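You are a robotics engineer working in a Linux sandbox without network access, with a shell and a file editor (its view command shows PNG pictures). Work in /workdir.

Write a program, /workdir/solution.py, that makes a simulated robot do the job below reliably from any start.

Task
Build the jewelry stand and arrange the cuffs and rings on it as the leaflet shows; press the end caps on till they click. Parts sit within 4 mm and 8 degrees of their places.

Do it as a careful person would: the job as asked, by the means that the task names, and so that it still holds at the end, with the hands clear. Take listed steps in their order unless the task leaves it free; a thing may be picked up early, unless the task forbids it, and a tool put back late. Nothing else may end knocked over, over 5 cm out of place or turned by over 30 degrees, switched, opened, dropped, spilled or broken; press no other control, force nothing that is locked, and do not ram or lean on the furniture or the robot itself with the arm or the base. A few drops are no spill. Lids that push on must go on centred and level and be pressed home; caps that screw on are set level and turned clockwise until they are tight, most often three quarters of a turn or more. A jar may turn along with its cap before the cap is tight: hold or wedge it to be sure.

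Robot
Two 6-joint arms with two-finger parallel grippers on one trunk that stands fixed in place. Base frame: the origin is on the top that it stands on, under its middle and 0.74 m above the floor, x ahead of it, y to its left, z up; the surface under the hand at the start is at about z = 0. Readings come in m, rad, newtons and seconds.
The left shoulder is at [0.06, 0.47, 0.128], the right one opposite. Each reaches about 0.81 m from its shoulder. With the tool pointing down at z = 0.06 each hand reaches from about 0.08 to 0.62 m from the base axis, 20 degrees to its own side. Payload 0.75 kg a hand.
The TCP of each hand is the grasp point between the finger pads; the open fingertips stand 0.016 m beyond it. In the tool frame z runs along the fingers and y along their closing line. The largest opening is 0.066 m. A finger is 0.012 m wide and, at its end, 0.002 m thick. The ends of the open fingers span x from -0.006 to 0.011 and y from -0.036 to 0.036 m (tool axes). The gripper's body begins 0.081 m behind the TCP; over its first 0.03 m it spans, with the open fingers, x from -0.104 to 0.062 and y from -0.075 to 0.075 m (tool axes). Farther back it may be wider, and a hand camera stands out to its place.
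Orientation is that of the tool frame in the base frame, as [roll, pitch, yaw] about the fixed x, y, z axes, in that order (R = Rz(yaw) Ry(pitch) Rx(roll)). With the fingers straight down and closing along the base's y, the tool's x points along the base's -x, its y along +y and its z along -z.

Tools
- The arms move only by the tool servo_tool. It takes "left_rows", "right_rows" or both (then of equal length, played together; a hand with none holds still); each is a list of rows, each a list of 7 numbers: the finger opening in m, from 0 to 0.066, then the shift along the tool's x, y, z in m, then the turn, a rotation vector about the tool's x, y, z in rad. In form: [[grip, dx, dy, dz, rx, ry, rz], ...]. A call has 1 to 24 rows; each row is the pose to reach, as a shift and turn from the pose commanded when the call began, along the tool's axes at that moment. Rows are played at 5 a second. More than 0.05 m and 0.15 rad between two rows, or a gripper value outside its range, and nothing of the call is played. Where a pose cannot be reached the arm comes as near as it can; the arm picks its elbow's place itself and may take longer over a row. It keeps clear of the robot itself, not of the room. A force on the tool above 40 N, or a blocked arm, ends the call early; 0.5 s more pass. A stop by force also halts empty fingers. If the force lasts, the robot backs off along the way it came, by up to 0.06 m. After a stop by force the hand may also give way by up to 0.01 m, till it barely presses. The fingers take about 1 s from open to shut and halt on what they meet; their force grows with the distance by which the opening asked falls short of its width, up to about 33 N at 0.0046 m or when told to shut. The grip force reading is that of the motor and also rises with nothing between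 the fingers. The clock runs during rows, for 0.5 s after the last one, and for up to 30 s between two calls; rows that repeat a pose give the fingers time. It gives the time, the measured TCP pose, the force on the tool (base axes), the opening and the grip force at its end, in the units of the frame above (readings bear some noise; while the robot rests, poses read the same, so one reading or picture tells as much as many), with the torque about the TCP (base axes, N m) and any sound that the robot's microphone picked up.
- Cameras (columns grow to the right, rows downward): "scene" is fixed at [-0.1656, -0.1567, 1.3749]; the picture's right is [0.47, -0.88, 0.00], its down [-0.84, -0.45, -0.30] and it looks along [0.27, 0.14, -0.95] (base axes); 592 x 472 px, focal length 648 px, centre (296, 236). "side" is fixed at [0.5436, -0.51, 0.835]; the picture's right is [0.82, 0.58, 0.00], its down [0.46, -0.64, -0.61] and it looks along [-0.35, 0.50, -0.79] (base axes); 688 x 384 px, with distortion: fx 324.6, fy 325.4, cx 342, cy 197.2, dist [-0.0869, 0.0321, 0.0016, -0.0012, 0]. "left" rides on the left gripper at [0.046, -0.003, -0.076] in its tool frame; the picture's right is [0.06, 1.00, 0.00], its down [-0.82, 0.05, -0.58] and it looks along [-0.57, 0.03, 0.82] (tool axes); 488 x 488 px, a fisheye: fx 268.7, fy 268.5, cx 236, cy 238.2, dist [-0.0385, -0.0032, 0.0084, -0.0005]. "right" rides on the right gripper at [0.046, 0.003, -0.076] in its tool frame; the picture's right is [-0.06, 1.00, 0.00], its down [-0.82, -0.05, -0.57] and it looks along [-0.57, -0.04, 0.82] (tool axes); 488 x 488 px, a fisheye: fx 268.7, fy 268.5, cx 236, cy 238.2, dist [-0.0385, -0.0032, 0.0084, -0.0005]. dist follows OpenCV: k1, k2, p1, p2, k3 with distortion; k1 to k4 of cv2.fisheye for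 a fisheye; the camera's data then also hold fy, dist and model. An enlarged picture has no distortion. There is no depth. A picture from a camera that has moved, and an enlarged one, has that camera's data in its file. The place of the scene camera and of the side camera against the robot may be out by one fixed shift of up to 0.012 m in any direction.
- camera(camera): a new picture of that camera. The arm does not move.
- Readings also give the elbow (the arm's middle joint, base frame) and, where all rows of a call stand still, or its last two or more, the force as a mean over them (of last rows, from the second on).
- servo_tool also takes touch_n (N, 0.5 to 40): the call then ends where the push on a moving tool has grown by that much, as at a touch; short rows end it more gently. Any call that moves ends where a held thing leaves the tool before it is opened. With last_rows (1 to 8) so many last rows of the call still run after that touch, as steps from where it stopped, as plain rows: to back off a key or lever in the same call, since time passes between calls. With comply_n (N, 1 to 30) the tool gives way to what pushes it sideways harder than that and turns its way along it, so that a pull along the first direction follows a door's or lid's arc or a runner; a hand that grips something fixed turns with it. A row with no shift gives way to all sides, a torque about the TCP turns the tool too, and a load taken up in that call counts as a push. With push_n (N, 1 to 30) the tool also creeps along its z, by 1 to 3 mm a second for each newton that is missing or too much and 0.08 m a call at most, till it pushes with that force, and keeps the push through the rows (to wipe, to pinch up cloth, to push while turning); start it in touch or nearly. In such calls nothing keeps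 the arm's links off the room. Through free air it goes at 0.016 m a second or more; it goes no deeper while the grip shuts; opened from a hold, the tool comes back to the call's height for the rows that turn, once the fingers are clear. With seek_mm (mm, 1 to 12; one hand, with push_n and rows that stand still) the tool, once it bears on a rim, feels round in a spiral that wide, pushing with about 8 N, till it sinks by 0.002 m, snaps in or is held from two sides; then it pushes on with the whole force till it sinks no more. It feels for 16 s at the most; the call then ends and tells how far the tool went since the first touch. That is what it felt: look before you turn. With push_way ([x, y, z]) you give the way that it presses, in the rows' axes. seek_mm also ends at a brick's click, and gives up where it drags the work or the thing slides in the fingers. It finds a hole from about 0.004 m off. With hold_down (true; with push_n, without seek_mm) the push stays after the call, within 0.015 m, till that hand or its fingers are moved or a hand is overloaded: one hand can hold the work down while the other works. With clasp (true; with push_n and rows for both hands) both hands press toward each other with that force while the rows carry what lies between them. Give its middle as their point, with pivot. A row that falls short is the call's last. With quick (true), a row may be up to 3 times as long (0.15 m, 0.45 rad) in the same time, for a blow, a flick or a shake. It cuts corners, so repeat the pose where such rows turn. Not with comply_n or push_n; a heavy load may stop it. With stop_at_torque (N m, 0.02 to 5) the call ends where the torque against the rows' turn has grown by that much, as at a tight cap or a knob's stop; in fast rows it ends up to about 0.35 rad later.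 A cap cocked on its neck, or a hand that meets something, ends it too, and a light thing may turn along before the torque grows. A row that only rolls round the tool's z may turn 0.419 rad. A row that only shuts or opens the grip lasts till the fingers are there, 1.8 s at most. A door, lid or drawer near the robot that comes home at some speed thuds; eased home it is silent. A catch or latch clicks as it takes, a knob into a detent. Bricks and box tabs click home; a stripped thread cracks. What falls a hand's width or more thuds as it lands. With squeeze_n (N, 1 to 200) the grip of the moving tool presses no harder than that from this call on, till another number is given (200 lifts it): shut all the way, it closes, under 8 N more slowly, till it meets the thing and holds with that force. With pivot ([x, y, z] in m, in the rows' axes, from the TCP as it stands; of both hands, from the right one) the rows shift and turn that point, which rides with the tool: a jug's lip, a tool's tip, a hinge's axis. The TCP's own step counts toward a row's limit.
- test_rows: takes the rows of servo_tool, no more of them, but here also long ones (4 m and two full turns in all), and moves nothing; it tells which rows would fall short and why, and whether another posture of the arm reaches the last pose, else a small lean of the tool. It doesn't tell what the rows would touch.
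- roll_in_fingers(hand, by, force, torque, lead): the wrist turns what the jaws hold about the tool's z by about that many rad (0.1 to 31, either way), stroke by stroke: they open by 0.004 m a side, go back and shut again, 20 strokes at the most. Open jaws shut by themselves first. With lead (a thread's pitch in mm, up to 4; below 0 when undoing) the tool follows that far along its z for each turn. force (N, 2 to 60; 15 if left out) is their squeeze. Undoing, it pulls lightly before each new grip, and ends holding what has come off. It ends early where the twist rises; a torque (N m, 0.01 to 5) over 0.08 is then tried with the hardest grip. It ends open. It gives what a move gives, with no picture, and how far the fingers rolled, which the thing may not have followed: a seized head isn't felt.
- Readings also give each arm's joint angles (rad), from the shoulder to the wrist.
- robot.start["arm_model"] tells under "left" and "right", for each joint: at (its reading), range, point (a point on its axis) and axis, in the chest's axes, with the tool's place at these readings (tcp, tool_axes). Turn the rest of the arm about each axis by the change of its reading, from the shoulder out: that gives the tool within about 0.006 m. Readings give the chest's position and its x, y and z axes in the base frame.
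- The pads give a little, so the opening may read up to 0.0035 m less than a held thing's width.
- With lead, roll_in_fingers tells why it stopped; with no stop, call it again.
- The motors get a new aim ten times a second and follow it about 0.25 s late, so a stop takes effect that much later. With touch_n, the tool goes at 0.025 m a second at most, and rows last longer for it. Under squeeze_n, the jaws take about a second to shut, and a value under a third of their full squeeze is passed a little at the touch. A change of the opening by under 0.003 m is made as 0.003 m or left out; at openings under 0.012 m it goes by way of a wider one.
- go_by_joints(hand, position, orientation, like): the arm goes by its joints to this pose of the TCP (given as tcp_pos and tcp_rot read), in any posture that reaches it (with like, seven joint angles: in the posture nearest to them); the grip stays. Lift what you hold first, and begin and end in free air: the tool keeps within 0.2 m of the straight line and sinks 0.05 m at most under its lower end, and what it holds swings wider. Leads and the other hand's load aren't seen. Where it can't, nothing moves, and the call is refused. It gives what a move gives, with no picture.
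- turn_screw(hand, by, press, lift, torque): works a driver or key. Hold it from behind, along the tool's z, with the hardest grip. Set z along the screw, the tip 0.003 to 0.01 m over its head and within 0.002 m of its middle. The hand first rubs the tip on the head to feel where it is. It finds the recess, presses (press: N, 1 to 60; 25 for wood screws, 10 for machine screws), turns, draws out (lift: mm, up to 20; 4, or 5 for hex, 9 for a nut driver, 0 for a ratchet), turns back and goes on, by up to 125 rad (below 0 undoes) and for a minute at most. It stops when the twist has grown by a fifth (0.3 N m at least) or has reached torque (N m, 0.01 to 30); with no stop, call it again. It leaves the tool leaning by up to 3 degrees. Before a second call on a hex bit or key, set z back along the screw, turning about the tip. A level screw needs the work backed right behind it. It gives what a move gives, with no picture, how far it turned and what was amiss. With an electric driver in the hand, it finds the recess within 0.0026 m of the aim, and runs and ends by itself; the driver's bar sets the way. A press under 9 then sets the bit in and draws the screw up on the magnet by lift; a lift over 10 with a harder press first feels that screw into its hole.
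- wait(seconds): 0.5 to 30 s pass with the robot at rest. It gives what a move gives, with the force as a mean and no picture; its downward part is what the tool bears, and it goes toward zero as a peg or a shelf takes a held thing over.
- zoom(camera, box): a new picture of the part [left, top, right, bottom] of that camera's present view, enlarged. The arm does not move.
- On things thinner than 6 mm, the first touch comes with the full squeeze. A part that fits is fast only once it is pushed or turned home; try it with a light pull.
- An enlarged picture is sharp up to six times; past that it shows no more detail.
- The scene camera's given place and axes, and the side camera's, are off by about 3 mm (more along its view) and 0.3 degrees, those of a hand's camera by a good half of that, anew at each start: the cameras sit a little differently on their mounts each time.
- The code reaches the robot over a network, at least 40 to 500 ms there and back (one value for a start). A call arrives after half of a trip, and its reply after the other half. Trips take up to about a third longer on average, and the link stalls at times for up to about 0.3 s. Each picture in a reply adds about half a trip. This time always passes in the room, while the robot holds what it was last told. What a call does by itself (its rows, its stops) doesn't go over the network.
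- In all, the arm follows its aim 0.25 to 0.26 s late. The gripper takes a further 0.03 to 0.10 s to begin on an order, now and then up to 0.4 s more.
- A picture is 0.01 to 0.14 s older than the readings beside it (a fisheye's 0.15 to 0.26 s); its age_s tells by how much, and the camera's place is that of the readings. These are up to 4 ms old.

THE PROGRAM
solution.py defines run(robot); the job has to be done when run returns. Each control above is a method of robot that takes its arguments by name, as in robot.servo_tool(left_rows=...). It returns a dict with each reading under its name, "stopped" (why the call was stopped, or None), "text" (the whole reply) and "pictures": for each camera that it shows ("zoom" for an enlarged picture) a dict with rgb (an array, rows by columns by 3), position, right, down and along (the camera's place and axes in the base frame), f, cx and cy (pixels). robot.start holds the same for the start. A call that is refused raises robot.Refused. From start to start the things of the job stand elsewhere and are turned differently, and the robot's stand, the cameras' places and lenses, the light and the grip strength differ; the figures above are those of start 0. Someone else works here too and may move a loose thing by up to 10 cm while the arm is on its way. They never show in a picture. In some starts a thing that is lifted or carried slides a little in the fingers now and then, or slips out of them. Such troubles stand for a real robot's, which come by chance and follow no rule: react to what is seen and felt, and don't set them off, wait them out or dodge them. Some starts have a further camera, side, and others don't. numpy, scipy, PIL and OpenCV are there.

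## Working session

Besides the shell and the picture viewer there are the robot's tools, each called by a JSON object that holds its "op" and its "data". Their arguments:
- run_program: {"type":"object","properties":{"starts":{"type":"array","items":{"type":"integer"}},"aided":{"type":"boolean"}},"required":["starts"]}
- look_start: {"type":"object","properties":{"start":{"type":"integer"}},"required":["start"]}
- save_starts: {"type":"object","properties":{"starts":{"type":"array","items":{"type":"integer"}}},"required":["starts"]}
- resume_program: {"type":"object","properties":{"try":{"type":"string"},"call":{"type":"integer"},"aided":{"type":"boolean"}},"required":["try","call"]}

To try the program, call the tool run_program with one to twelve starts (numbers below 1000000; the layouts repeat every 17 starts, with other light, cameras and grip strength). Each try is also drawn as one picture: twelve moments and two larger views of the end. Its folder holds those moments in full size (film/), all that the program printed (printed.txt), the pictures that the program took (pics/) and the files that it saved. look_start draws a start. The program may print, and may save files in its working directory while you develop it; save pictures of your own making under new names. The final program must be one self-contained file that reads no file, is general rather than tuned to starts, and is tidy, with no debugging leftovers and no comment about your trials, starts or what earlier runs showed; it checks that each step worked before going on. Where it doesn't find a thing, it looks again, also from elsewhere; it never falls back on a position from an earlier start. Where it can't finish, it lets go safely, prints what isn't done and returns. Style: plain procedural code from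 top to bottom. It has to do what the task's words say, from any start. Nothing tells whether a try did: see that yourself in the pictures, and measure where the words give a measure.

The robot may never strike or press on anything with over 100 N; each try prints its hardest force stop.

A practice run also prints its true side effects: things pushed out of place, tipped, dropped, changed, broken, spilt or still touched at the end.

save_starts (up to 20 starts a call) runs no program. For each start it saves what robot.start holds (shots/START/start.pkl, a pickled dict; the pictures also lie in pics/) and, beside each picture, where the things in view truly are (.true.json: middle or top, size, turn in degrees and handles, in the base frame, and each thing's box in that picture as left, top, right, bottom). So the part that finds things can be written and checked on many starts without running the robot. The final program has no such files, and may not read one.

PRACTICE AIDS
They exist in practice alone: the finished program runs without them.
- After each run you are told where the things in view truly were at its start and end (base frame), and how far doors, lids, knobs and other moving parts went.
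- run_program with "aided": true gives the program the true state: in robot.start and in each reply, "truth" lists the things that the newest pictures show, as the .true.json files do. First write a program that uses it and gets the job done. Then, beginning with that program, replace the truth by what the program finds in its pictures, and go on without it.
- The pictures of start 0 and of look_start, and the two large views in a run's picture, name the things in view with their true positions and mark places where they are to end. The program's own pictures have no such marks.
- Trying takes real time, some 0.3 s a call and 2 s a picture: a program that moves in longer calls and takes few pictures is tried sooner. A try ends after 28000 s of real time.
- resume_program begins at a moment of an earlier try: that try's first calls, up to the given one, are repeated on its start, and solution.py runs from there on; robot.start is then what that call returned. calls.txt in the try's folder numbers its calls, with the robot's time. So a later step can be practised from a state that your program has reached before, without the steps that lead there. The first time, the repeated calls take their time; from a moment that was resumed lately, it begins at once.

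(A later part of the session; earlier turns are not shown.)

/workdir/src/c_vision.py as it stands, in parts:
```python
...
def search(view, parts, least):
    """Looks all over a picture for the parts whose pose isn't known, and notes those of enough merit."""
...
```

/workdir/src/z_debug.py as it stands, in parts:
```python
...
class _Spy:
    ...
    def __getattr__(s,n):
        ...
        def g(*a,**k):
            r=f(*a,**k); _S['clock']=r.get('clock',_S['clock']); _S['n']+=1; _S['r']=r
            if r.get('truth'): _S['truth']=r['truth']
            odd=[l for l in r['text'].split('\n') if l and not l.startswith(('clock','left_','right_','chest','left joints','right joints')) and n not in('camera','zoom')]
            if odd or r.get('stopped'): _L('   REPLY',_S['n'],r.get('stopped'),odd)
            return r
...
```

View /workdir/runs/031_start1073/film.png

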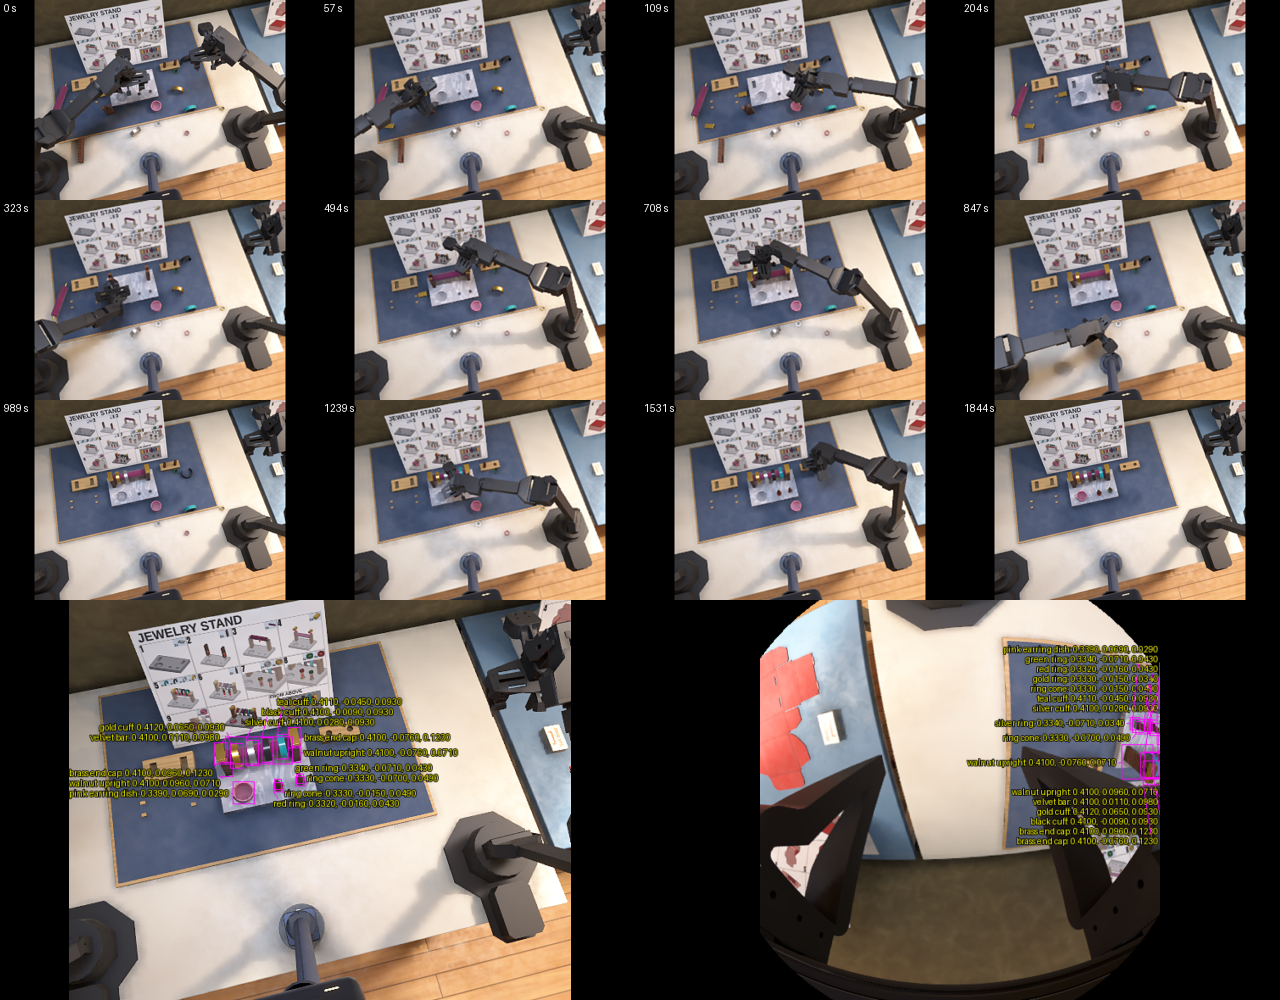

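```bash
cd /workdir && sed -i "s/and \"None \['stops so far\" not in l/and \"None ['stops so far\" not in l and \"None ['head pan\" not in l/" st.py && sed -i "s/'left joints','right joints'/'left joints','right joints','head pan'/" src/z_debug.py && grep -a -n "" runs/031_start1074/log.txt | awk -F: '{print}' | sed -n '/PLAN 102/,/PLAN 239/p' | cut -c1-260 | head -90
```

```text
86:167 PLAN 102 walnut upright left cost 10.0 direct w36 tilts 49 40 0.1s
87:177     travel 104 l 10s q [-131.   -5.  150.   45.   73. -148.] miss [-2.2 -3.8 -3.9 -3.3  2.3 -0.9] 
88:178   look 106 l sup 0.68 len 0.24  corr [ 12.1 -11.4  -0.4] [1.7 2.7 0.3] rest [ 0.3  0.1 -0.3 -2.3  1.3  0.6]
89:178   flip 106 walnut upright top 0.52 False
90:178   sight 106 walnut upright 0.75/0.74 0.76/0.74 0.63/0.56 moved [ 0.5 -2.6  0.2  0.2 -0.3  0.2] [-262.5  217.     7.9][  69.   89. -121.] err[ 0.5 -2.  -0.1] tilt 90/90
91:179    REPLY 107 None ["left hand out of reach, approached as far as the arm can: row 1 (row 1: the arm would meet the robot's body; short by 0.004 m and 0.0 rad)"]
92:179       glide 107 z37.7 miss [ -4.4  -1.4  18.4 -16.8  25.6  -6.4] F [-0.7 -0.2  2.1] sag [ 1.3 -1.5 -3.   0.1 -2.6  1. ] band [1.1 1.2 1.  1.7 1.1 1.1]
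93:181       glide 108 z37.7 miss [ -1.2   1.1  16.9 -12.9  11.6  -1.5] F [-0.7  1.   0.7] sag [ 1.3 -1.5 -3.   0.1 -2.6  1. ] band [1.1 1.2 1.  1.7 1.1 1.1]
94:183       glide 109 z37.7 miss [  0.6   1.8  16.7 -11.4  13.3  -0. ] F [0.9 1.  0.6] sag [ 1.3 -1.5 -3.   0.1 -2.6  1. ] band [1.1 1.2 1.  1.7 1.1 1.1]
95:184       glide 110 z37.7 miss [  1.2   2.5  16.6 -10.8  13.2   3.7] F [ 1.2  1.  -0.1] sag [ 1.3 -1.5 -3.   0.1 -2.6  1. ] band [1.1 1.2 1.  1.7 1.1 1.1]
96:186       glide 111 z37.7 miss [ 1.3  2.1 16.6 -9.1 11.9  3. ] F [ 1.3  1.  -0.3] sag [ 1.3 -1.5 -3.   0.1 -2.6  1. ] band [1.1 1.2 1.  1.7 1.1 1.1]
97:187       glide 112 z37.7 miss [ 0.8  1.8 16.6 -9.1 11.9  1. ] F [1.4 0.3 0.1] sag [ 1.3 -1.5 -3.   0.1 -2.6  1. ] band [1.1 1.2 1.  1.7 1.1 1.1]
98:189       glide 113 z37.7 miss [ 1.4  2.7 16.1 -6.7  7.4  5. ] F [ 1.1  1.1 -0.8] sag [ 1.3 -1.5 -3.   0.1 -2.6  1. ] band [1.1 1.2 1.  1.7 1.1 1.1]
99:190   look 115 l sup 0.69 len 0.22  corr [ 1.6 -1.  -0.2] [ 0.2  0.  -0.2] rest [ 0.3  0.2 -0.1 -3.2  1.5  0.7]
100:190   flip 115 walnut upright top 0.52 False
101:190   sight 115 walnut upright 0.74/0.70 0.74/0.70 0.62/0.58 moved [ 0.3 -0.   0.6  0.1 -0.1 -0.1] [-262.2  216.9    8.5][  75.   89. -115.] err[ 0.8 -2.1  0.5] tilt 90/90
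102:192       glide 116 z38.3 miss [  1.4   2.8  16.7 -10.6  13.9   4.3] F [0.9 1.3 0.5] sag [ 1.3 -1.5 -3.   0.1 -2.6  1. ] band [1.1 1.2 1.  1.7 1.1 1.1]
103:194       glide 117 z38.3 miss [  1.3   2.2  15.7 -11.6   8.9   4.5] F [ 0.8  0.6 -1.2] sag [ 1.3 -1.5 -3.   0.1 -2.6  1. ] band [1.1 1.2 1.  1.7 1.1 1.1]
104:195       glide 118 z38.3 miss [ 1.4  2.3 15.9 -8.4  8.3  3.4] F [ 2.1  1.3 -0.1] sag [ 1.3 -1.5 -3.   0.1 -2.6  1. ] band [1.1 1.2 1.  1.7 1.1 1.1]
105:197       glide 119 z38.3 miss [ 1.3  2.4 16.1 -8.4  8.3  3.4] F [1.1 2.1 0.1] sag [ 1.3 -1.5 -3.   0.1 -2.6  1. ] band [1.1 1.2 1.  1.7 1.1 1.1]
106:198       glide 120 z38.3 miss [ 1.1  2.1 16.2 -8.4  8.3  3.4] F [0.1 1.9 0.8] sag [ 1.3 -1.5 -3.   0.1 -2.6  1. ] band [1.1 1.2 1.  1.7 1.1 1.1]
107:200       glide 121 z38.3 miss [  0.9   1.7  16.3 -12.4  11.1   2.9] F [0.7 0.8 0.6] sag [ 1.3 -1.5 -3.   0.1 -2.6  1. ] band [1.1 1.2 1.  1.7 1.1 1.1]
108:201       glide 122 z38.3 miss [  1.    2.2  16.1 -12.7   9.2   6.9] F [0.5 0.5 0.1] sag [ 1.3 -1.5 -3.   0.1 -2.6  1. ] band [1.1 1.2 1.  1.7 1.1 1.1]
109:203    REPLY 123 None ["left hand out of reach, approached as far as the arm can: row 3 (row 3: the arm would meet the robot's body; short by 0.008 m and 0.0 rad)"]
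110:203       glide 123 z22.7 miss [  1.1   2.5  33.3 -14.7  22.8   3.2] F [-1.1  0.   1.2] sag [ 1.3 -1.5 -3.   0.1 -2.6  1. ] band [1.1 1.2 1.  1.7 1.1 1.1]
111:204    REPLY 124 None ["left hand out of reach, approached as far as the arm can: row 6 (row 6: the arm would meet the robot's body; short by 0.004 m and 0.0 rad)"]
112:204       glide 124 z19.7 miss [  3.2   4.9  35.9 -11.7  15.1   6.7] F [-0.8 -0.2  0.8] sag [ 1.3 -1.5 -3.   0.1 -2.6  1. ] band [1.1 1.2 1.  1.7 1.1 1.1]
113:207       glide 125 z19.7 miss [ 4.3  6.4 34.5 -8.2  6.3  0.3] F [-1.1 -0.7 -1.7] sag [ 1.3 -1.5 -3.   0.1 -2.6  1. ] band [1.1 1.2 1.  1.7 1.1 1.1]
114:209    REPLY 126 None ["left hand out of reach, approached as far as the arm can: row 8 (row 8: the arm would meet the robot's body; short by 0.003 m and 0.0 rad)"]
115:209       glide 126 z19.7 miss [  3.7   5.3  34.5 -14.    9.4   5.4] F [0.  2.  1.7] sag [ 1.3 -1.5 -3.   0.1 -2.6  1. ] band [1.1 1.2 1.  1.7 1.1 1.1]
116:211       glide 127 z19.7 miss [  3.6   5.1  34.1 -14.6  13.5   6.9] F [-0.7  0.2  0.1] sag [ 1.3 -1.5 -3.   0.1 -2.6  1. ] band [1.1 1.2 1.  1.7 1.1 1.1]
117:213       glide 128 z19.7 miss [  3.    3.9  34.2 -12.1  13.1   4.9] F [-0.8 -0.1 -1.5] sag [ 1.3 -1.5 -3.   0.1 -2.6  1. ] band [1.1 1.2 1.  1.7 1.1 1.1]
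118:216       glide 129 z19.7 miss [ 3.   3.9 34.9 -9.6  8.6  3.9] F [-1.7 -2.  -0.9] sag [ 1.3 -1.5 -3.   0.1 -2.6  1. ] band [1.1 1.2 1.  1.7 1.1 1.1]
119:218       glide 130 z19.7 miss [ 3.6  5.  34.9 -8.4  8.3  6.4] F [ 0.5 -0.3 -1.7] sag [ 1.3 -1.5 -3.   0.1 -2.6  1. ] band [1.1 1.2 1.  1.7 1.1 1.1]
120:219     grip 0.0 -> 0.0 25.9
121:219 SETBACK 131 the fingers missed the walnut upright
122:223     grip 20.0 -> 19.9 0.0
123:229     grip 75.1 -> 66.1 0.1
124:236     travel 139 l 8s q [  0. -23.  94.   0. 110.   0.] miss [-4.5 -3.5 -0.8 -1.7  2.3 -3.5] resync
125:236 search 152 0s
126:236    found walnut upright [-262.9  219.6    7.8][  60.   89. -130.] m0.65 err[ 0.1  0.6 -0.2] tilt 89/90
127:236 PLAN 152 walnut upright left cost 11.9 direct w36 tilts 49 40 0.3s
128:247     travel 154 l 11s q [-131.   -5.  150.   45.   73. -148.] miss [-1.1  4.7  4.3  0.6 -3.  -2.9] 
129:248   look 156 l sup 0.70 len 0.24  corr [-0.3  1.3  0.5] [0.4 0.2 0.3] rest [ 0.1  0.1 -0.3 -2.8  0.6  0.2]
130:248   flip 156 walnut upright top 0.54 False
131:248   sight 156 walnut upright 0.73/0.71 0.75/0.71 0.63/0.56 moved [ 0.3 -2.7  0.3  0.2 -0.3  0.3] [-262.6  217.     8.1][  68.   89. -122.] err[ 0.4 -2.   0.1] tilt 90/90
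132:249    REPLY 157 None ["left hand out of reach, approached as far as the arm can: row 1 (row 1: the arm would meet the robot's body; short by 0.005 m and 0.0 rad)"]
133:249       glide 157 z37.9 miss [-1.4  1.8 17.  -4.7  6.  -8.1] F [-1.8 -0.6  0.3] sag [ 1.9 -0.4 -1.2  0.4  0.2  2.2] band [1.1 1.1 0.9 1.7 0.9 1.1]
134:251       glide 158 z37.9 miss [ 1.8  4.6 16.6  3.4 -0.7 -0.5] F [0.2 0.7 0.8] sag [ 1.9 -0.4 -1.2  0.4  0.2  2.2] band [1.1 1.1 0.9 1.7 0.9 1.1]
135:252       glide 159 z37.9 miss [ 1.4  3.8 15.7  9.6 -4.   1.1] F [-0.2 -0.4 -1.2] sag [ 1.9 -0.4 -1.2  0.4  0.2  2.2] band [1.1 1.1 0.9 1.7 0.9 1.1]
136:254       glide 160 z37.9 miss [ 2.   4.7 16.5  8.8 -1.9 -2.6] F [ 0.2 -0.1  0.6] sag [ 1.9 -0.4 -1.2  0.4  0.2  2.2] band [1.1 1.1 0.9 1.7 0.9 1.1]
137:256       glide 161 z37.9 miss [ 0.9  3.4 16.   0.8  1.9  2.7] F [-0.6 -1.3 -0.9] sag [ 1.9 -0.4 -1.2  0.4  0.2  2.2] band [1.1 1.1 0.9 1.7 0.9 1.1]
138:257       glide 162 z37.9 miss [ 2.3  4.2 16.4  5.  -5.1  0.7] F [0.5 0.8 0.7] sag [ 1.9 -0.4 -1.2  0.4  0.2  2.2] band [1.1 1.1 0.9 1.7 0.9 1.1]
139:259       glide 163 z37.9 miss [ 2.5  4.4 16.8  2.4 -2.5  0.8] F [ 0.3 -0.1  0.7] sag [ 1.9 -0.4 -1.2  0.4  0.2  2.2] band [1.1 1.1 0.9 1.7 0.9 1.1]
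140:260   look 165 l sup 0.69 len 0.23  corr [-0.5  0.7 -0.5] [-0.1 -0.3  0.3] rest [ 0.1  0.3 -0.5 -2.6  0.2  0.8]
141:260   flip 165 walnut upright top 0.52 False
142:260   sight 165 walnut upright 0.73/0.70 0.74/0.70 0.61/0.55 moved [ 0.1  0.1  0.1  0.1 -0.4 -0.1] [-262.5  217.1    8.2][ 95.  89. -95.] err[ 0.5 -1.9  0.2] tilt 90/90
143:262       glide 166 z37.8 miss [ 2.3  3.7 16.   2.4 -1.2  3.1] F [-0.2 -0.6 -0.3] sag [ 1.9 -0.4 -1.2  0.4  0.2  2.2] band [1.1 1.1 0.9 1.7 0.9 1.1]
144:263       glide 167 z37.8 miss [ 3.   4.4 16.   6.  -5.   1.6] F [-0.4 -0.3 -0.9] sag [ 1.9 -0.4 -1.2  0.4  0.2  2.2] band [1.1 1.1 0.9 1.7 0.9 1.1]
145:265       glide 168 z37.8 miss [ 2.   3.7 15.9  6.6 -2.   3.5] F [ 0.  -0.8  0. ] sag [ 1.9 -0.4 -1.2  0.4  0.2  2.2] band [1.1 1.1 0.9 1.7 0.9 1.1]
146:266       glide 169 z37.8 miss [ 3.   4.6 16.   7.6 -3.3  3.1] F [ 1.7  1.2 -0.8] sag [ 1.9 -0.4 -1.2  0.4  0.2  2.2] band [1.1 1.1 0.9 1.7 0.9 1.1]
147:268       glide 170 z37.8 miss [ 1.6  2.8 16.   3.8 -0.4  4.6] F [-0.1 -1.  -0.4] sag [ 1.9 -0.4 -1.2  0.4  0.2  2.2] band [1.1 1.1 0.9 1.7 0.9 1.1]
148:269       glide 171 z37.8 miss [ 2.8  4.8 16.   6.  -5.   3.6] F [0.8 1.3 0.3] sag [ 1.9 -0.4 -1.2  0.4  0.2  2.2] band [1.1 1.1 0.9 1.7 0.9 1.1]
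149:271       glide 172 z37.8 miss [ 1.3  2.6 16.5 -1.7 -0.3  4.7] F [-0.2 -0.7 -0.7] sag [ 1.9 -0.4 -1.2  0.4  0.2  2.2] band [1.1 1.1 0.9 1.7 0.9 1.1]
150:272    REPLY 173 None ["left hand out of reach, approached as far as the arm can: row 3 (row 3: the arm would meet the robot's body; short by 0.008 m and 0.0 rad)"]
151:272       glide 173 z22.3 miss [ 3.8  5.7 32.7  0.7 -3.8  6.6] F [-0.4  0.3  0.5] sag [ 1.9 -0.4 -1.2  0.4  0.2  2.2] band [1.1 1.1 0.9 1.7 0.9 1.1]
152:274    REPLY 174 None ["left hand out of reach, approached as far as the arm can: row 6 (row 6: the arm would meet the robot's body; short by 0.004 m and 0.017 rad)"]
153:274       glide 174 z19.3 miss [ 6.4  8.  35.2  8.1 -7.3 14.7] F [-0.4 -0.4  1.3] sag [ 1.9 -0.4 -1.2  0.4  0.2  2.2] band [1.1 1.1 0.9 1.7 0.9 1.1]
154:276       glide 175 z19.3 miss [ 6.4  7.3 34.2  7.3 -7.3  8. ] F [-0.7 -0.7  0.5] sag [ 1.9 -0.4 -1.2  0.4  0.2  2.2] band [1.1 1.1 0.9 1.7 0.9 1.1]
155:278    REPLY 176 None ["left hand out of reach, approached as far as the arm can: row 8 (row 8: the arm would meet the robot's body; short by 0.004 m and 0.017 rad)"]
156:278       glide 176 z19.3 miss [  6.5   8.   34.3  12.  -12.3  11.1] F [1.9 0.7 1.4] sag [ 1.9 -0.4 -1.2  0.4  0.2  2.2] band [1.1 1.1 0.9 1.7 0.9 1.1]
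157:281       glide 177 z19.3 miss [ 4.1  6.3 34.1  8.4 -8.5  5.6] F [-0.3 -1.  -0.1] sag [ 1.9 -0.4 -1.2  0.4  0.2  2.2] band [1.1 1.1 0.9 1.7 0.9 1.1]
158:283       glide 178 z19.3 miss [ 4.6  6.8 34.9  6.7 -8.1 10.2] F [-0.7  0.5  0.4] sag [ 1.9 -0.4 -1.2  0.4  0.2  2.2] band [1.1 1.1 0.9 1.7 0.9 1.1]
159:285       glide 179 z19.3 miss [ 4.4  6.  34.4  6.8 -7.1  8.2] F [-1.2  0.6 -0.1] sag [ 1.9 -0.4 -1.2  0.4  0.2  2.2] band [1.1 1.1 0.9 1.7 0.9 1.1]
160:287    REPLY 180 None ["left hand out of reach, approached as far as the arm can: row 6 (row 6: the arm would meet the robot's body; short by 0.004 m and 0.0 rad)"]
161:287       glide 180 z19.3 miss [  5.5   7.   35.1   6.8 -10.2   6. ] F [0.  0.  1.8] sag [ 1.9 -0.4 -1.2  0.4  0.2  2.2] band [1.1 1.1 0.9 1.7 0.9 1.1]
162:288     grip 0.0 -> 0.0 22.8
163:288 SETBACK 181 the fingers missed the walnut upright
164:292     grip 20.0 -> 19.9 0.0
165:297     grip 75.1 -> 66.1 0.0
166:305     travel 189 l 8s q [  0. -23.  94.   0. 110.   0.] miss [-4.7 -1.3 -6.8  0.7  4.1 -8. ] resync
167:305 search 202 1s
168:305    found walnut upright [-262.9  219.6    7.8][  63.   89. -128.] m0.66 err[ 0.1  0.6 -0.2] tilt 89/90
169:305 PLAN 202 walnut upright left cost 8.9 VIA [-249.2  -54.3    7.9][-0. 90.  0.] w36 tilts 1 0 0.5s
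170:319     travel 204 l 14s q [-77. -21. 146.   0.  56. 115.] miss [-2.4  3.   2.2  1.2 -0.5  1.3] 
171:320   look 206 l sup 0.00 len 0.00 LOST corr [0. 0. 0.] [-0.1  0.4 -0.7] rest [ 0.  0. -0. -0.  0.  0.]
172:320   flip 206 walnut upright top 0.59 False
173:320   sight 206 walnut upright 0.79/0.74 0.80/0.75 0.59/0.55 moved [ 0.2 -1.5  0.7 -0.3 -0.8  0. ] [-262.8  218.2    8.4][103.  89. -88.] err[ 0.2 -0.8  0.4] tilt 90/90
174:322       glide 207 z37.4 miss [ 1.   1.2  0.2 -0.9  0.6  1.3] F [ 0.5  0.3 -0.7] sag [-0.1  1.   0.5 -0.2 -1.5 -0. ] band [1.3 1.2 0.8 1.8 0.9 1.3]
175:323       glide 208 z37.4 miss [ 0.2  1.1 -0.5  5.4  1.4 -0.7] F [ 0.  -0.5 -1.2] sag [-1.   0.3  0.3 -0.1 -2.6 -1.2] band [1.4 1.1 0.8 1.8 1.  1.4]
```

View /workdir/runs/031_start1069/film.png

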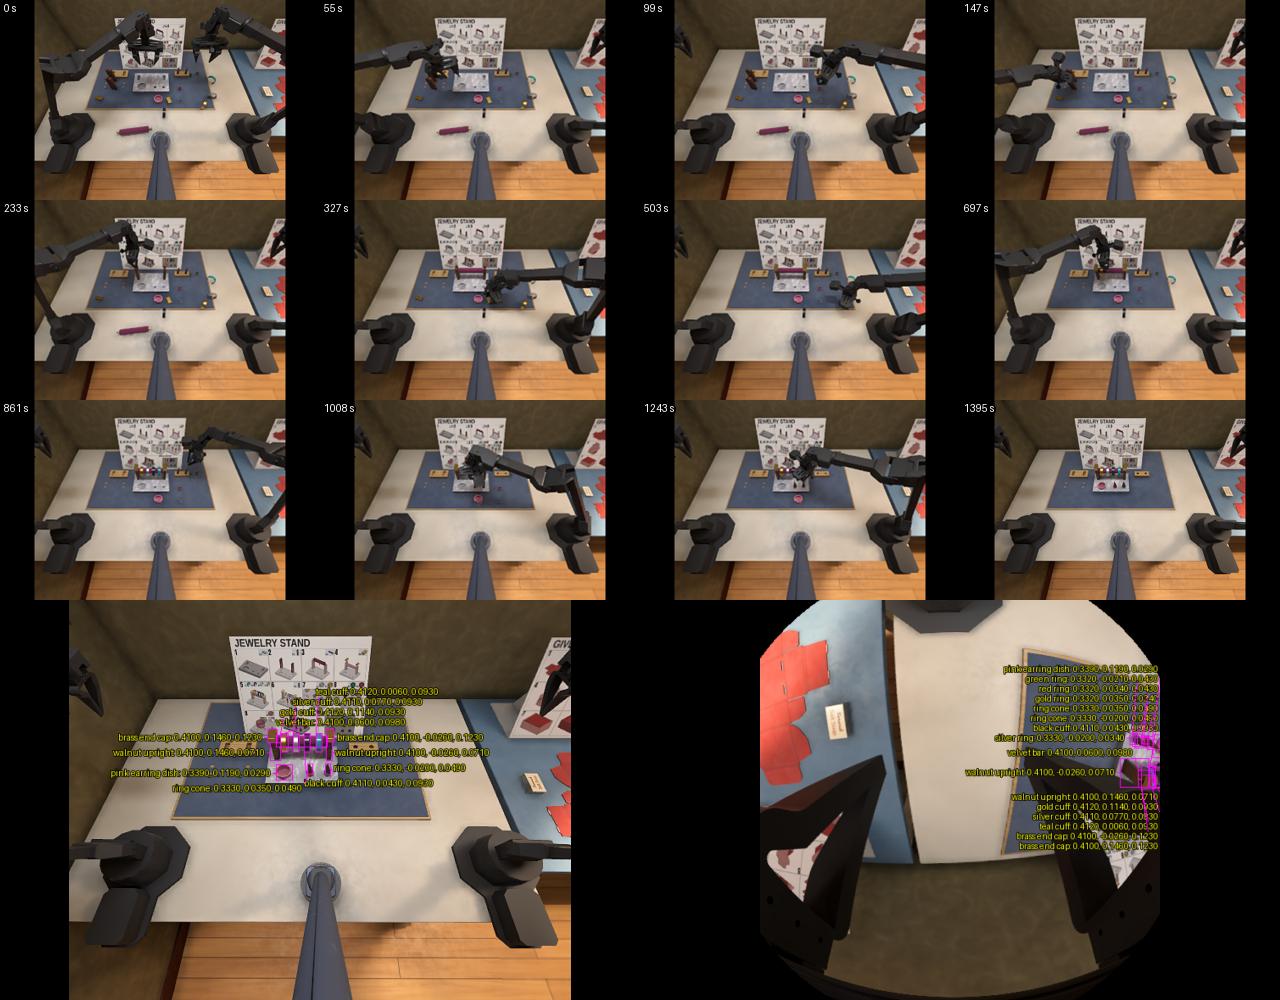

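```bash
cd /workdir && grep -a -c "out of reach" runs/0[23]*/log.txt | grep -v ":0"; cat > al.py <<'EOF'
import glob,re,numpy as np
for f in sorted(glob.glob('/workdir/runs/0(2[89]|3*)*/log.txt'.replace('0(2[89]|3*)*','0[23]*'))):
    if f.split('/')[-2][:3]<'024': continue
    run=[];z=None
    for l in open(f,errors='ignore'):
        w=l.split()
        if len(w)>2 and w[1]=='REPLY': continue
        if len(w)>3 and w[1]=='glide' and w[3]==z: run.append(l)
        else:
            if len(run)>=7:
                m=np.array(re.search(r'miss \[(.*?)\]',run[-1]).group(1).split(),float)
                if np.linalg.norm(m[:3])>1.8: print(f.split('/')[-2],len(run),run[-1][:110].strip())
            run=[l] if len(w)>3 and w[1]=='glide' else []; z=w[3] if run else None
EOF
python3 al.py | head -40
```

```text
runs/020_start1023/log.txt:2
runs/031_start1074/log.txt:9
024_start1031 7 262       glide 150 z101.1 miss [ 0.2  0.4  3.6 -3.6 -4.4  1.3] F [ 0.9 -0.9 -0.8] sag [-0.9 -2.9  0.2 -1.3 -1
024_start1031 7 816       glide 485 z35.2 miss [ 1.3 -0.8  1.8 -3.6 -2.1  4. ] F [ 0.  -1.2  0.2] sag [-1.4 -6.2  3.2  0.8 -4.
024_start1031 7 1088       glide 640 z141.9 miss [-1.  -0.9 -1.2 -2.5  2.8  5. ] F [ 0.5  0.5 -1.2] sag [-1.9 -7.6 -6.1  2.1
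024_start1034 7 654       glide 350 z144.9 miss [-0.3 -0.5 -3.2 -8.   4.5  3. ] F [-1.6 -1.8 -1.9] sag [  1.6 -11.3   7.    0.
024_start1034 7 680       glide 368 z99.8 miss [ 1.2  0.9  3.4  7.3 -7.8 -4. ] F [-0.5  0.3 -0.4] sag [ 0.5 -8.3  2.7  0.5 -1.
027_start1025 7 188       glide 90 z125.8 miss [-2.   1.6 -4.7  7.9 10.8 -0.2] F [-1.5  1.3 -1. ] sag [ 1.1 -8.2  2.2 -1.4 -2.
028_start1022 7 363       glide 178 z35.0 miss [-0.1 -0.2 -1.9 -0.8 -1.2  4.2] F [ 3.  -3.1 -0.2] sag [ 1.  -4.6 -0.1 -1.1  1.
028_start1022 7 765       glide 409 z146.7 miss [ 0.1  0.4 -2.5 -1.  -0.  -3.5] F [ 1.9  2.8 -0.2] sag [ 0.9 -3.9  3.   1.  -2
028_start1022 7 794       glide 430 z100.2 miss [ 0.6  0.1 -2.4  2.9 -2.7 -2. ] F [1.  1.8 1.3] sag [ 0.7 -8.2  1.8  0.5  0.9
028_start1025 7 304       glide 157 z24.7 miss [ 0.3 -1.3  2.4 -3.7 -3.2 -1.2] F [ 0.2  0.4 -0.7] sag [-0.1 -6.  -2.5  1.1 -3.
028_start1025 7 451       glide 240 z155.4 miss [-0.5  1.2 -1.8  3.5  3.  -0.1] F [-0.4  1.  -2.7] sag [-0.  -7.6  0.7 -1.5 -3
028_start1025 7 551       glide 303 z146.5 miss [ 0.6 -0.1  3.2  2.8  0.6  0.3] F [-1.3 -3.1 -1.8] sag [ 0.6  1.4 -5.   0.4 -3
028_start1025 7 827       glide 480 z148.7 miss [ 0.4 -0.2 -5.6 -3.9  4.9 -3.9] F [4.7 5.4 0.9] sag [  0.4   1.  -21.8   0.3
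028_start1025 7 841       glide 490 z148.7 miss [ 1.2  0.7  1.2  3.6 -1.6 -3.3] F [ 1.  -0.8 -1.2] sag [  0.5  11.7 -28.2   0.
028_start1025 7 867       glide 509 z103.7 miss [ 1.4  1.   2.4  6.9 -6.  -1.7] F [ 2.3  2.4 -0.4] sag [ -1.7   1.1 -10.2   2.
028_start1025 7 928       glide 547 z145.8 miss [-0.3 -0.8 -3.2 -8.6  5.3  0.4] F [-2.  -1.5 -2.2] sag [ 0.1 -3.7 -3.   3.6 -1
028_start1025 7 980       glide 584 z100.8 miss [ 1.1  1.5  2.8  4.3 -6.2 -0.4] F [ 0.8  1.4 -0.2] sag [ 0.5 -5.3  4.6  1.9 -3
028_start1025 7 1059       glide 630 z98.4 miss [ 0.7  0.9 -1.5  1.7  0.4  0.2] F [ 2.5  2.  -0.1] sag [  0.3 -12.9  11.9   2.
028_start1025 7 1166       glide 691 z54.8 miss [-1.  -0.9 -1.5 -4.9  6.9  0.3] F [-1.4 -0.3 -0.5] sag [ 1.8 -4.1 -1.7  0.4 -2
028_start1035 7 1024       glide 595 z73.3 miss [-0.7 -2.  -1.8 -9.   3.1  0.8] F [-0.6 -1.8 -0.3] sag [ 1.  -2.6 -2.2  0.2 -2
028_start1036 7 202       glide 93 z99.6 miss [-0.3  0.5 -3.1 -0.1  4.5  0.8] F [ 3.7 -3.5 -1.1] sag [ 0.7 -5.2 -3.1  2.7  0.1
029_start1037 7 769       glide 493 z146.2 miss [ 1.8 -0.8  1.9 -4.2 -7.8  0.6] F [ 1.5 -0.9  0.2] sag [ 0.6 -2.3  0.6 -0.9 -3
029_start1037 7 864       glide 566 z146.2 miss [ 0.3  1.7  2.   0.4 -2.8  0.6] F [-1.3  2.4 -0.7] sag [ 0.  -1.5  3.6 -2.3 -4
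029_start1037 7 977       glide 645 z147.4 miss [ 1.3  1.4  0.4  1.  -1.9  0.4] F [ 1.   0.3 -0.8] sag [ 0.3 -4.5  1.8 -2.3 -2
029_start1037 7 1478       glide 1015 z146.8 miss [ 2.1  0.3  0.5 -3.7 -6.9  2.3] F [ 2.4 -1.5  0.5] sag [  1.7 -14.1  16.1  -
029_start1037 7 1988       glide 1393 z147.2 miss [-0.8 -0.7 -1.7  0.3 -0.2 -2. ] F [ 0.5 -1.2 -0.6] sag [ -0.7 -10.6   7.5  -
029_start1042 7 211       glide 108 z124.7 miss [-0.2  0.9 -3.1  3.3  0.2  3.9] F [ 1.7 -0.8 -0.2] sag [ 0.  -3.7  0.5 -2.7 -2
029_start1042 7 238       glide 129 z124.5 miss [ 0.9 -0.3  2.3 -4.4 -1.5  0.1] F [ 0.6 -0.3 -0.2] sag [-0.5 -7.7  5.8 -2.7 -3
029_start1042 7 828       glide 510 z98.9 miss [-0.9 -0.9  3.3  0.8 -1.7  4.7] F [-1.9 -1.6 -1.1] sag [ 0.6 -6.4 -0.6 -1.3 -1.
029_start1045 7 160       glide 83 z78.9 miss [-0.1 -1.7 -1.2 -9.7  1.8  2.6] F [ 0.5 -0.5 -0.9] sag [-0.9 -6.2  4.2  1.7 -6.5
029_start1045 7 193       glide 102 z77.5 miss [ 0.3  2.5  7.5 16.9  3.5 -0.6] F [-1.1 -1.  13.8] sag [ -2.7  24.1  13.2 -13.1
029_start1045 7 281       glide 169 z107.5 miss [ 1.1  0.   3.6  4.2 -7.4 -1.4] F [ 0.1 -1.2 10.1] sag [ 2.9 11.3 10.3  7.1 -0
029_start1045 7 320       glide 194 z87.2 miss [-1.2  2.   1.8  2.4 -1.9  4.3] F [-1.3  0.4  1.1] sag [-0.2  8.3 -0.1  0.7  1.
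029_start1045 7 681       glide 454 z149.9 miss [ 0.2  0.3 -2.6  3.8  2.9  0.3] F [-1.6  0.7 -1.7] sag [ 0.  -3.5 -1.2 -1.9 -3
029_start1045 7 784       glide 530 z148.1 miss [-0.7  0.   9.2  4.5 -2.4  4.9] F [-1.7 -0.9 -0.6] sag [ 0.5 -5.7 -2.5  1.7 -0
029_start1045 7 1228       glide 857 z104.6 miss [ 1.5 -0.5 -1.  -0.3 -3.5 -1.4] F [1.  1.7 0.6] sag [-0.2  0.3 -4.8 -0.1  5.8
029_start1049 7 815       glide 474 z97.2 miss [  2.2   1.1   0.9   6.7 -11.4  -2.4] F [1.  1.1 0.7] sag [-0.8 -1.4 -4.   2.7
029_start1049 7 994       glide 596 z73.6 miss [-0.8 -1.9 -1.  -9.1  2.3  0.1] F [-1.2 -1.2 -0.3] sag [ 0.8 -4.7  0.1  0.5 -3.
029_start1049 7 1371       glide 863 z42.0 miss [-0.4  1.4 -1.5  5.4  1.4  0.1] F [ 0.3  0.1 -0.6] sag [ 0.7 -6.3  2.5 -0.8 -4
029_start1049 7 1639       glide 1040 z103.8 miss [-0.1 -1.4 -1.8 -6.4  3.5 -1. ] F [ 1.4  0.7 -1.1] sag [ 0.2 -5.5 -0.   1.7Exception ignored on flushing sys.stdout:
BrokenPipeError: [Errno 32] Broken pipe
```

```bash
cd /workdir && python3 al.py | grep -E "^03" | cut -c1-120 | head -50; python3 al.py | cut -c1-3 | uniq -c; grep -a "out of reach" runs/020_start1023/log.txt | cut -c1-250
```

```text
030_start1054 7 959       glide 513 z146.0 miss [-0.7 -0.3 -1.7 -5.4  2.6  5.2] F [-1.4 -2.1 -0.3] sag [-0.9 -8.3 -0.1  
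030_start1057 7 217       glide 126 z25.4 miss [-0.2 -0.7  1.8 -8.2 -0.7 -0.2] F [-0.8  0.2  3.3] sag [ 2.4  7.7  7.6  2
030_start1057 7 478       glide 300 z149.9 miss [ 0.1 -0.7 -2.  -2.7  0.5 -0.1] F [ 0.3  0.4 -0.7] sag [  5.1 -10.   12.
030_start1057 7 705       glide 461 z78.0 miss [-1.8 -1.8 -2.1 -6.6  5.4  0.8] F [-1.3 -0.7 -0.6] sag [ 0.9 -7.9  8.3 -1
030_start1057 7 742       glide 488 z38.7 miss [ -0.5  -3.3  -2.3 -13.    2.2   4.4] F [-0.5 -1.5 -0.5] sag [  5.5  -8.4
030_start1057 7 973       glide 629 z147.4 miss [ 1.6  1.1  2.   5.6 -3.9 -3.8] F [2.3 2.8 0.4] sag [  4.8 -16.8  20.3  
030_start1057 7 1157       glide 760 z73.8 miss [ 1.7  0.1  1.1  1.1 -5.8 -0.8] F [1.5 2.3 0. ] sag [  3.9 -11.2  12.3  
030_start1057 7 1749       glide 1144 z97.0 miss [-1.1  1.4 -1.3  7.3  3.   1. ] F [-1.9  1.8 -1.1] sag [ 1.4  0.1 -2.9 
030_start1057 7 1762       glide 1155 z104.3 miss [ 0.1  0.3  2.2 -0.3 -1.3  1.7] F [ 0.1  1.2 -0.8] sag [ 1.2  0.3 -9.2
030_start1057 7 1774       glide 1165 z98.8 miss [-0.7  0.4 -2.2  0.9  2.   1.5] F [ 0.4 -1.1  1.3] sag [ 0.9 -0.5 -3.7 
030_start1058 7 180       glide 90 z102.2 miss [-0.7  1.3 -3.1  5.1  2.6  0.7] F [-0.6  0.6 -0.2] sag [ 0.5 -4.4 -2.1 -2
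030_start1059 7 711       glide 447 z99.9 miss [-0.2 -0.2  3.2 -1.6  0.1  0.8] F [-0.6 -1.2 -0.6] sag [ -0.7 -10.   13.1
030_start1059 7 1233       glide 776 z103.1 miss [-0.8 -1.8 -1.8 -7.9  6.2 -1.6] F [-1.7 -2.2 -2. ] sag [ 1.3  1.4 -3.5 
030_start1060 7 792       glide 540 z148.6 miss [-1.2  1.7 -2.1  7.4  4.3  2.7] F [-2.1  1.4 -1.6] sag [ 1.  -7.9  1.  -
030_start1060 7 1508       glide 1095 z145.9 miss [ 0.6 -0.2  2.2 -2.4 -2.5 -0.4] F [ 0.7 -1.2  0.2] sag [  0.6   3.4 -2
030_start1060 7 1704       glide 1243 z146.8 miss [ 0.6  0.  -2.2 -0.7 -1.4  0.4] F [ 2.5 -3.1  0.1] sag [  0.    8.2 -3
030_start1060 7 1758       glide 1287 z146.6 miss [-0.8  0.9  1.7  2.2 -3.3 -1.2] F [-0.1  0.9  0.5] sag [  0.1   7.1 -3
030_start1060 7 2241       glide 1661 z145.5 miss [ 1.3 -1.4 -0.1 -5.4 -6.8 -1.5] F [ 3.6 -3.7  0.6] sag [ -1.6   1.6 -2
030_start1060 7 2340       glide 1743 z145.6 miss [-0.1 -0.9  1.6 -6.3 -1.4  0.1] F [ 2.  -2.   0.7] sag [ -3.5   0.4 -2
030_start1060 7 2370       glide 1768 z145.3 miss [ 1.3 -1.1  0.6 -7.  -6.   1.9] F [ 2.  -2.1 -0.3] sag [ -2.3   0.7 -2
030_start1060 7 2608       glide 1935 z144.5 miss [ 0.6  0.8 -2.1  2.2 -1.  -3.5] F [ 0.8  0.3 -0.6] sag [-0.1 -2.7 -4.9
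030_start1061 7 377       glide 198 z125.2 miss [-1.   1.3 -1.   5.2  3.6  0.1] F [-1.1  0.5 -1.6] sag [-0.6 -4.3  2.4 -
030_start1061 7 1028       glide 564 z36.9 miss [  2.3   1.7   3.1   9.3 -11.5  -1.2] F [ 0.4  0.5 11. ] sag [-0.5 17.  
030_start1061 7 1191       glide 652 z102.3 miss [-3.6 -1.3 -3.3 -5.4 13.9  2.8] F [-1.  -0.6 -0.4] sag [-0.5 -4.7  0.1 
030_start1063 7 1090       glide 640 z95.8 miss [ 0.4  0.1  2.2  4.3 -2.8 -1.7] F [-0.2 -0.2 -0.8] sag [ 0.4  0.2 -6.2  
030_start1063 7 1147       glide 674 z142.8 miss [-2.  -0.9 -2.9 -5.7  6.5  1.7] F [-2.  -2.1 -1.1] sag [-0.8 -2.1 -6.5 
030_start1063 7 1897       glide 1101 z95.3 miss [-0.4  0.1 -1.9 -0.8  0.8  1.7] F [ 0.4 -0.2  0.4] sag [ 1.1 -1.6 -7.7 
030_start1064 7 155       glide 79 z81.5 miss [ 0.1  1.3  1.9  3.6 -0.9  0.5] F [0.6 1.9 0.7] sag [-0.2 -2.1  1.9  1.3 -
030_start1064 7 353       glide 208 z102.1 miss [ 0.9  1.6  1.1  1.7 -2.   0.7] F [-0.5  0.  -0.8] sag [-1.2 -7.2  0.  -
030_start1064 7 578       glide 354 z12.5 miss [-1.5 -1.   1.4 -2.9  3.8  3.5] F [-0.4 -3.   3.8] sag [12.7  5.   1.   6
030_start1064 7 1093       glide 686 z26.9 miss [-1.3 -1.5 -0.4 -4.1 -2.7 -0.3] F [-0.7 -1.5 -0.4] sag [-1.7 -3.  -3.6 -
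030_start1065 7 151       glide 89 z102.0 miss [ 0.1 -0.1 -2.  -2.9 -1.8 -1.1] F [ 1.4 -1.6  0. ] sag [ 0.2 -3.9 -0.3 -3
031_start1054 7 215       glide 103 z122.1 miss [-0.3 -0.2 -2.1  2.7  2.7  0.3] F [ 0.  -0.5 -1.3] sag [-1.  -4.7  0.8 -
031_start1060 7 673       glide 415 z145.0 miss [-0.5  0.2  2.   3.9  0.9  1.1] F [1.5 2.1 0.5] sag [-1.2 -3.8 -2.6  0.5
031_start1062 7 354       glide 202 z28.7 miss [-1.1 -1.6 -1.2 -7.4  5.1  0.2] F [-0.7 -2.5  0.9] sag [ 0.1 -4.9 -0.5 -0
031_start1067 7 535       glide 324 z40.8 miss [-1.   1.2 -3.5  4.2  5.   2.5] F [-0.5  0.1 -0.6] sag [-1.7  0.2 -8.6  4
031_start1067 7 764       glide 471 z95.8 miss [0.6 0.2 2.1 1.2 1.3 0.3] F [-2.1 -3.2  1.9] sag [ 2.   2.9  4.2  0.7 -2.
031_start1068 7 826       glide 530 z101.5 miss [-0.1 -1.8  0.6 -5.1  2.8 -0.1] F [-0.9 -1.  -0.2] sag [ 0.5 -3.2 -1.3  
031_start1069 7 844       glide 533 z98.4 miss [ 1.7  0.5  0.5  0.2 -5.7 -3.2] F [2.7 1.8 0. ] sag [ 0.2 -5.3 -0.6  1.1 
031_start1070 7 370       glide 216 z146.5 miss [ 1.3 -0.6  1.9 -4.7 -6.   1.2] F [ 1.5 -1.7 -0.2] sag [-1.2 -3.3 -1.3 -
031_start1071 7 1261       glide 756 z103.6 miss [-0.4 -1.5 -5.2 -7.9  2.8  1.7] F [ 0.8  0.9 -0.7] sag [-2.4 -6.4 -9.  
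031_start1072 7 623       glide 365 z143.0 miss [-0.3 -1.4 -2.2 -8.3  4.7  1. ] F [-2.3 -4.3 -2.1] sag [-0.5 -2.9 -1.   
031_start1072 7 864       glide 522 z54.9 miss [ 0.   1.8  0.7  1.6 -4.   0.9] F [ 1.   0.  -0.4] sag [-0.3 -1.7 -1.6  1
031_start1073 7 719       glide 415 z145.2 miss [ 0.7  0.4  2.9  1.4 -5.4  2.5] F [-0.2 -0.8 -1.4] sag [-0.6 -7.2 -2.1  
031_start1074 7 189       glide 113 z37.7 miss [ 1.4  2.7 16.1 -6.7  7.4  5. ] F [ 1.1  1.1 -0.8] sag [ 1.3 -1.5 -3.   0
031_start1074 7 201       glide 122 z38.3 miss [  1.    2.2  16.1 -12.7   9.2   6.9] F [0.5 0.5 0.1] sag [ 1.3 -1.5 -3. 
031_start1074 7 218       glide 130 z19.7 miss [ 3.6  5.  34.9 -8.4  8.3  6.4] F [ 0.5 -0.3 -1.7] sag [ 1.3 -1.5 -3.   0
031_start1074 7 259       glide 163 z37.9 miss [ 2.5  4.4 16.8  2.4 -2.5  0.8] F [ 0.3 -0.1  0.7] sag [ 1.9 -0.4 -1.2  0
031_start1074 7 271       glide 172 z37.8 miss [ 1.3  2.6 16.5 -1.7 -0.3  4.7] F [-0.2 -0.7 -0.7] sag [ 1.9 -0.4 -1.2  0
031_start1074 7 287       glide 180 z19.3 miss [  5.5   7.   35.1   6.8 -10.2   6. ] F [0.  0.  1.8] sag [ 1.9 -0.4 -1.2
      5 024
      1 027
     15 028
     20 029
     32 030
     20 031
248    REPLY 172 None ["left hand out of reach, approached as far as the arm can: row 1 (row 1: the arm would meet the robot's body; short by 0.004 m and 0.0 rad)"]
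249    REPLY 173 None ["left hand out of reach, approached as far as the arm can: row 2 (row 2: the arm would meet the robot's body; short by 0.005 m and 0.017 rad)"]
```

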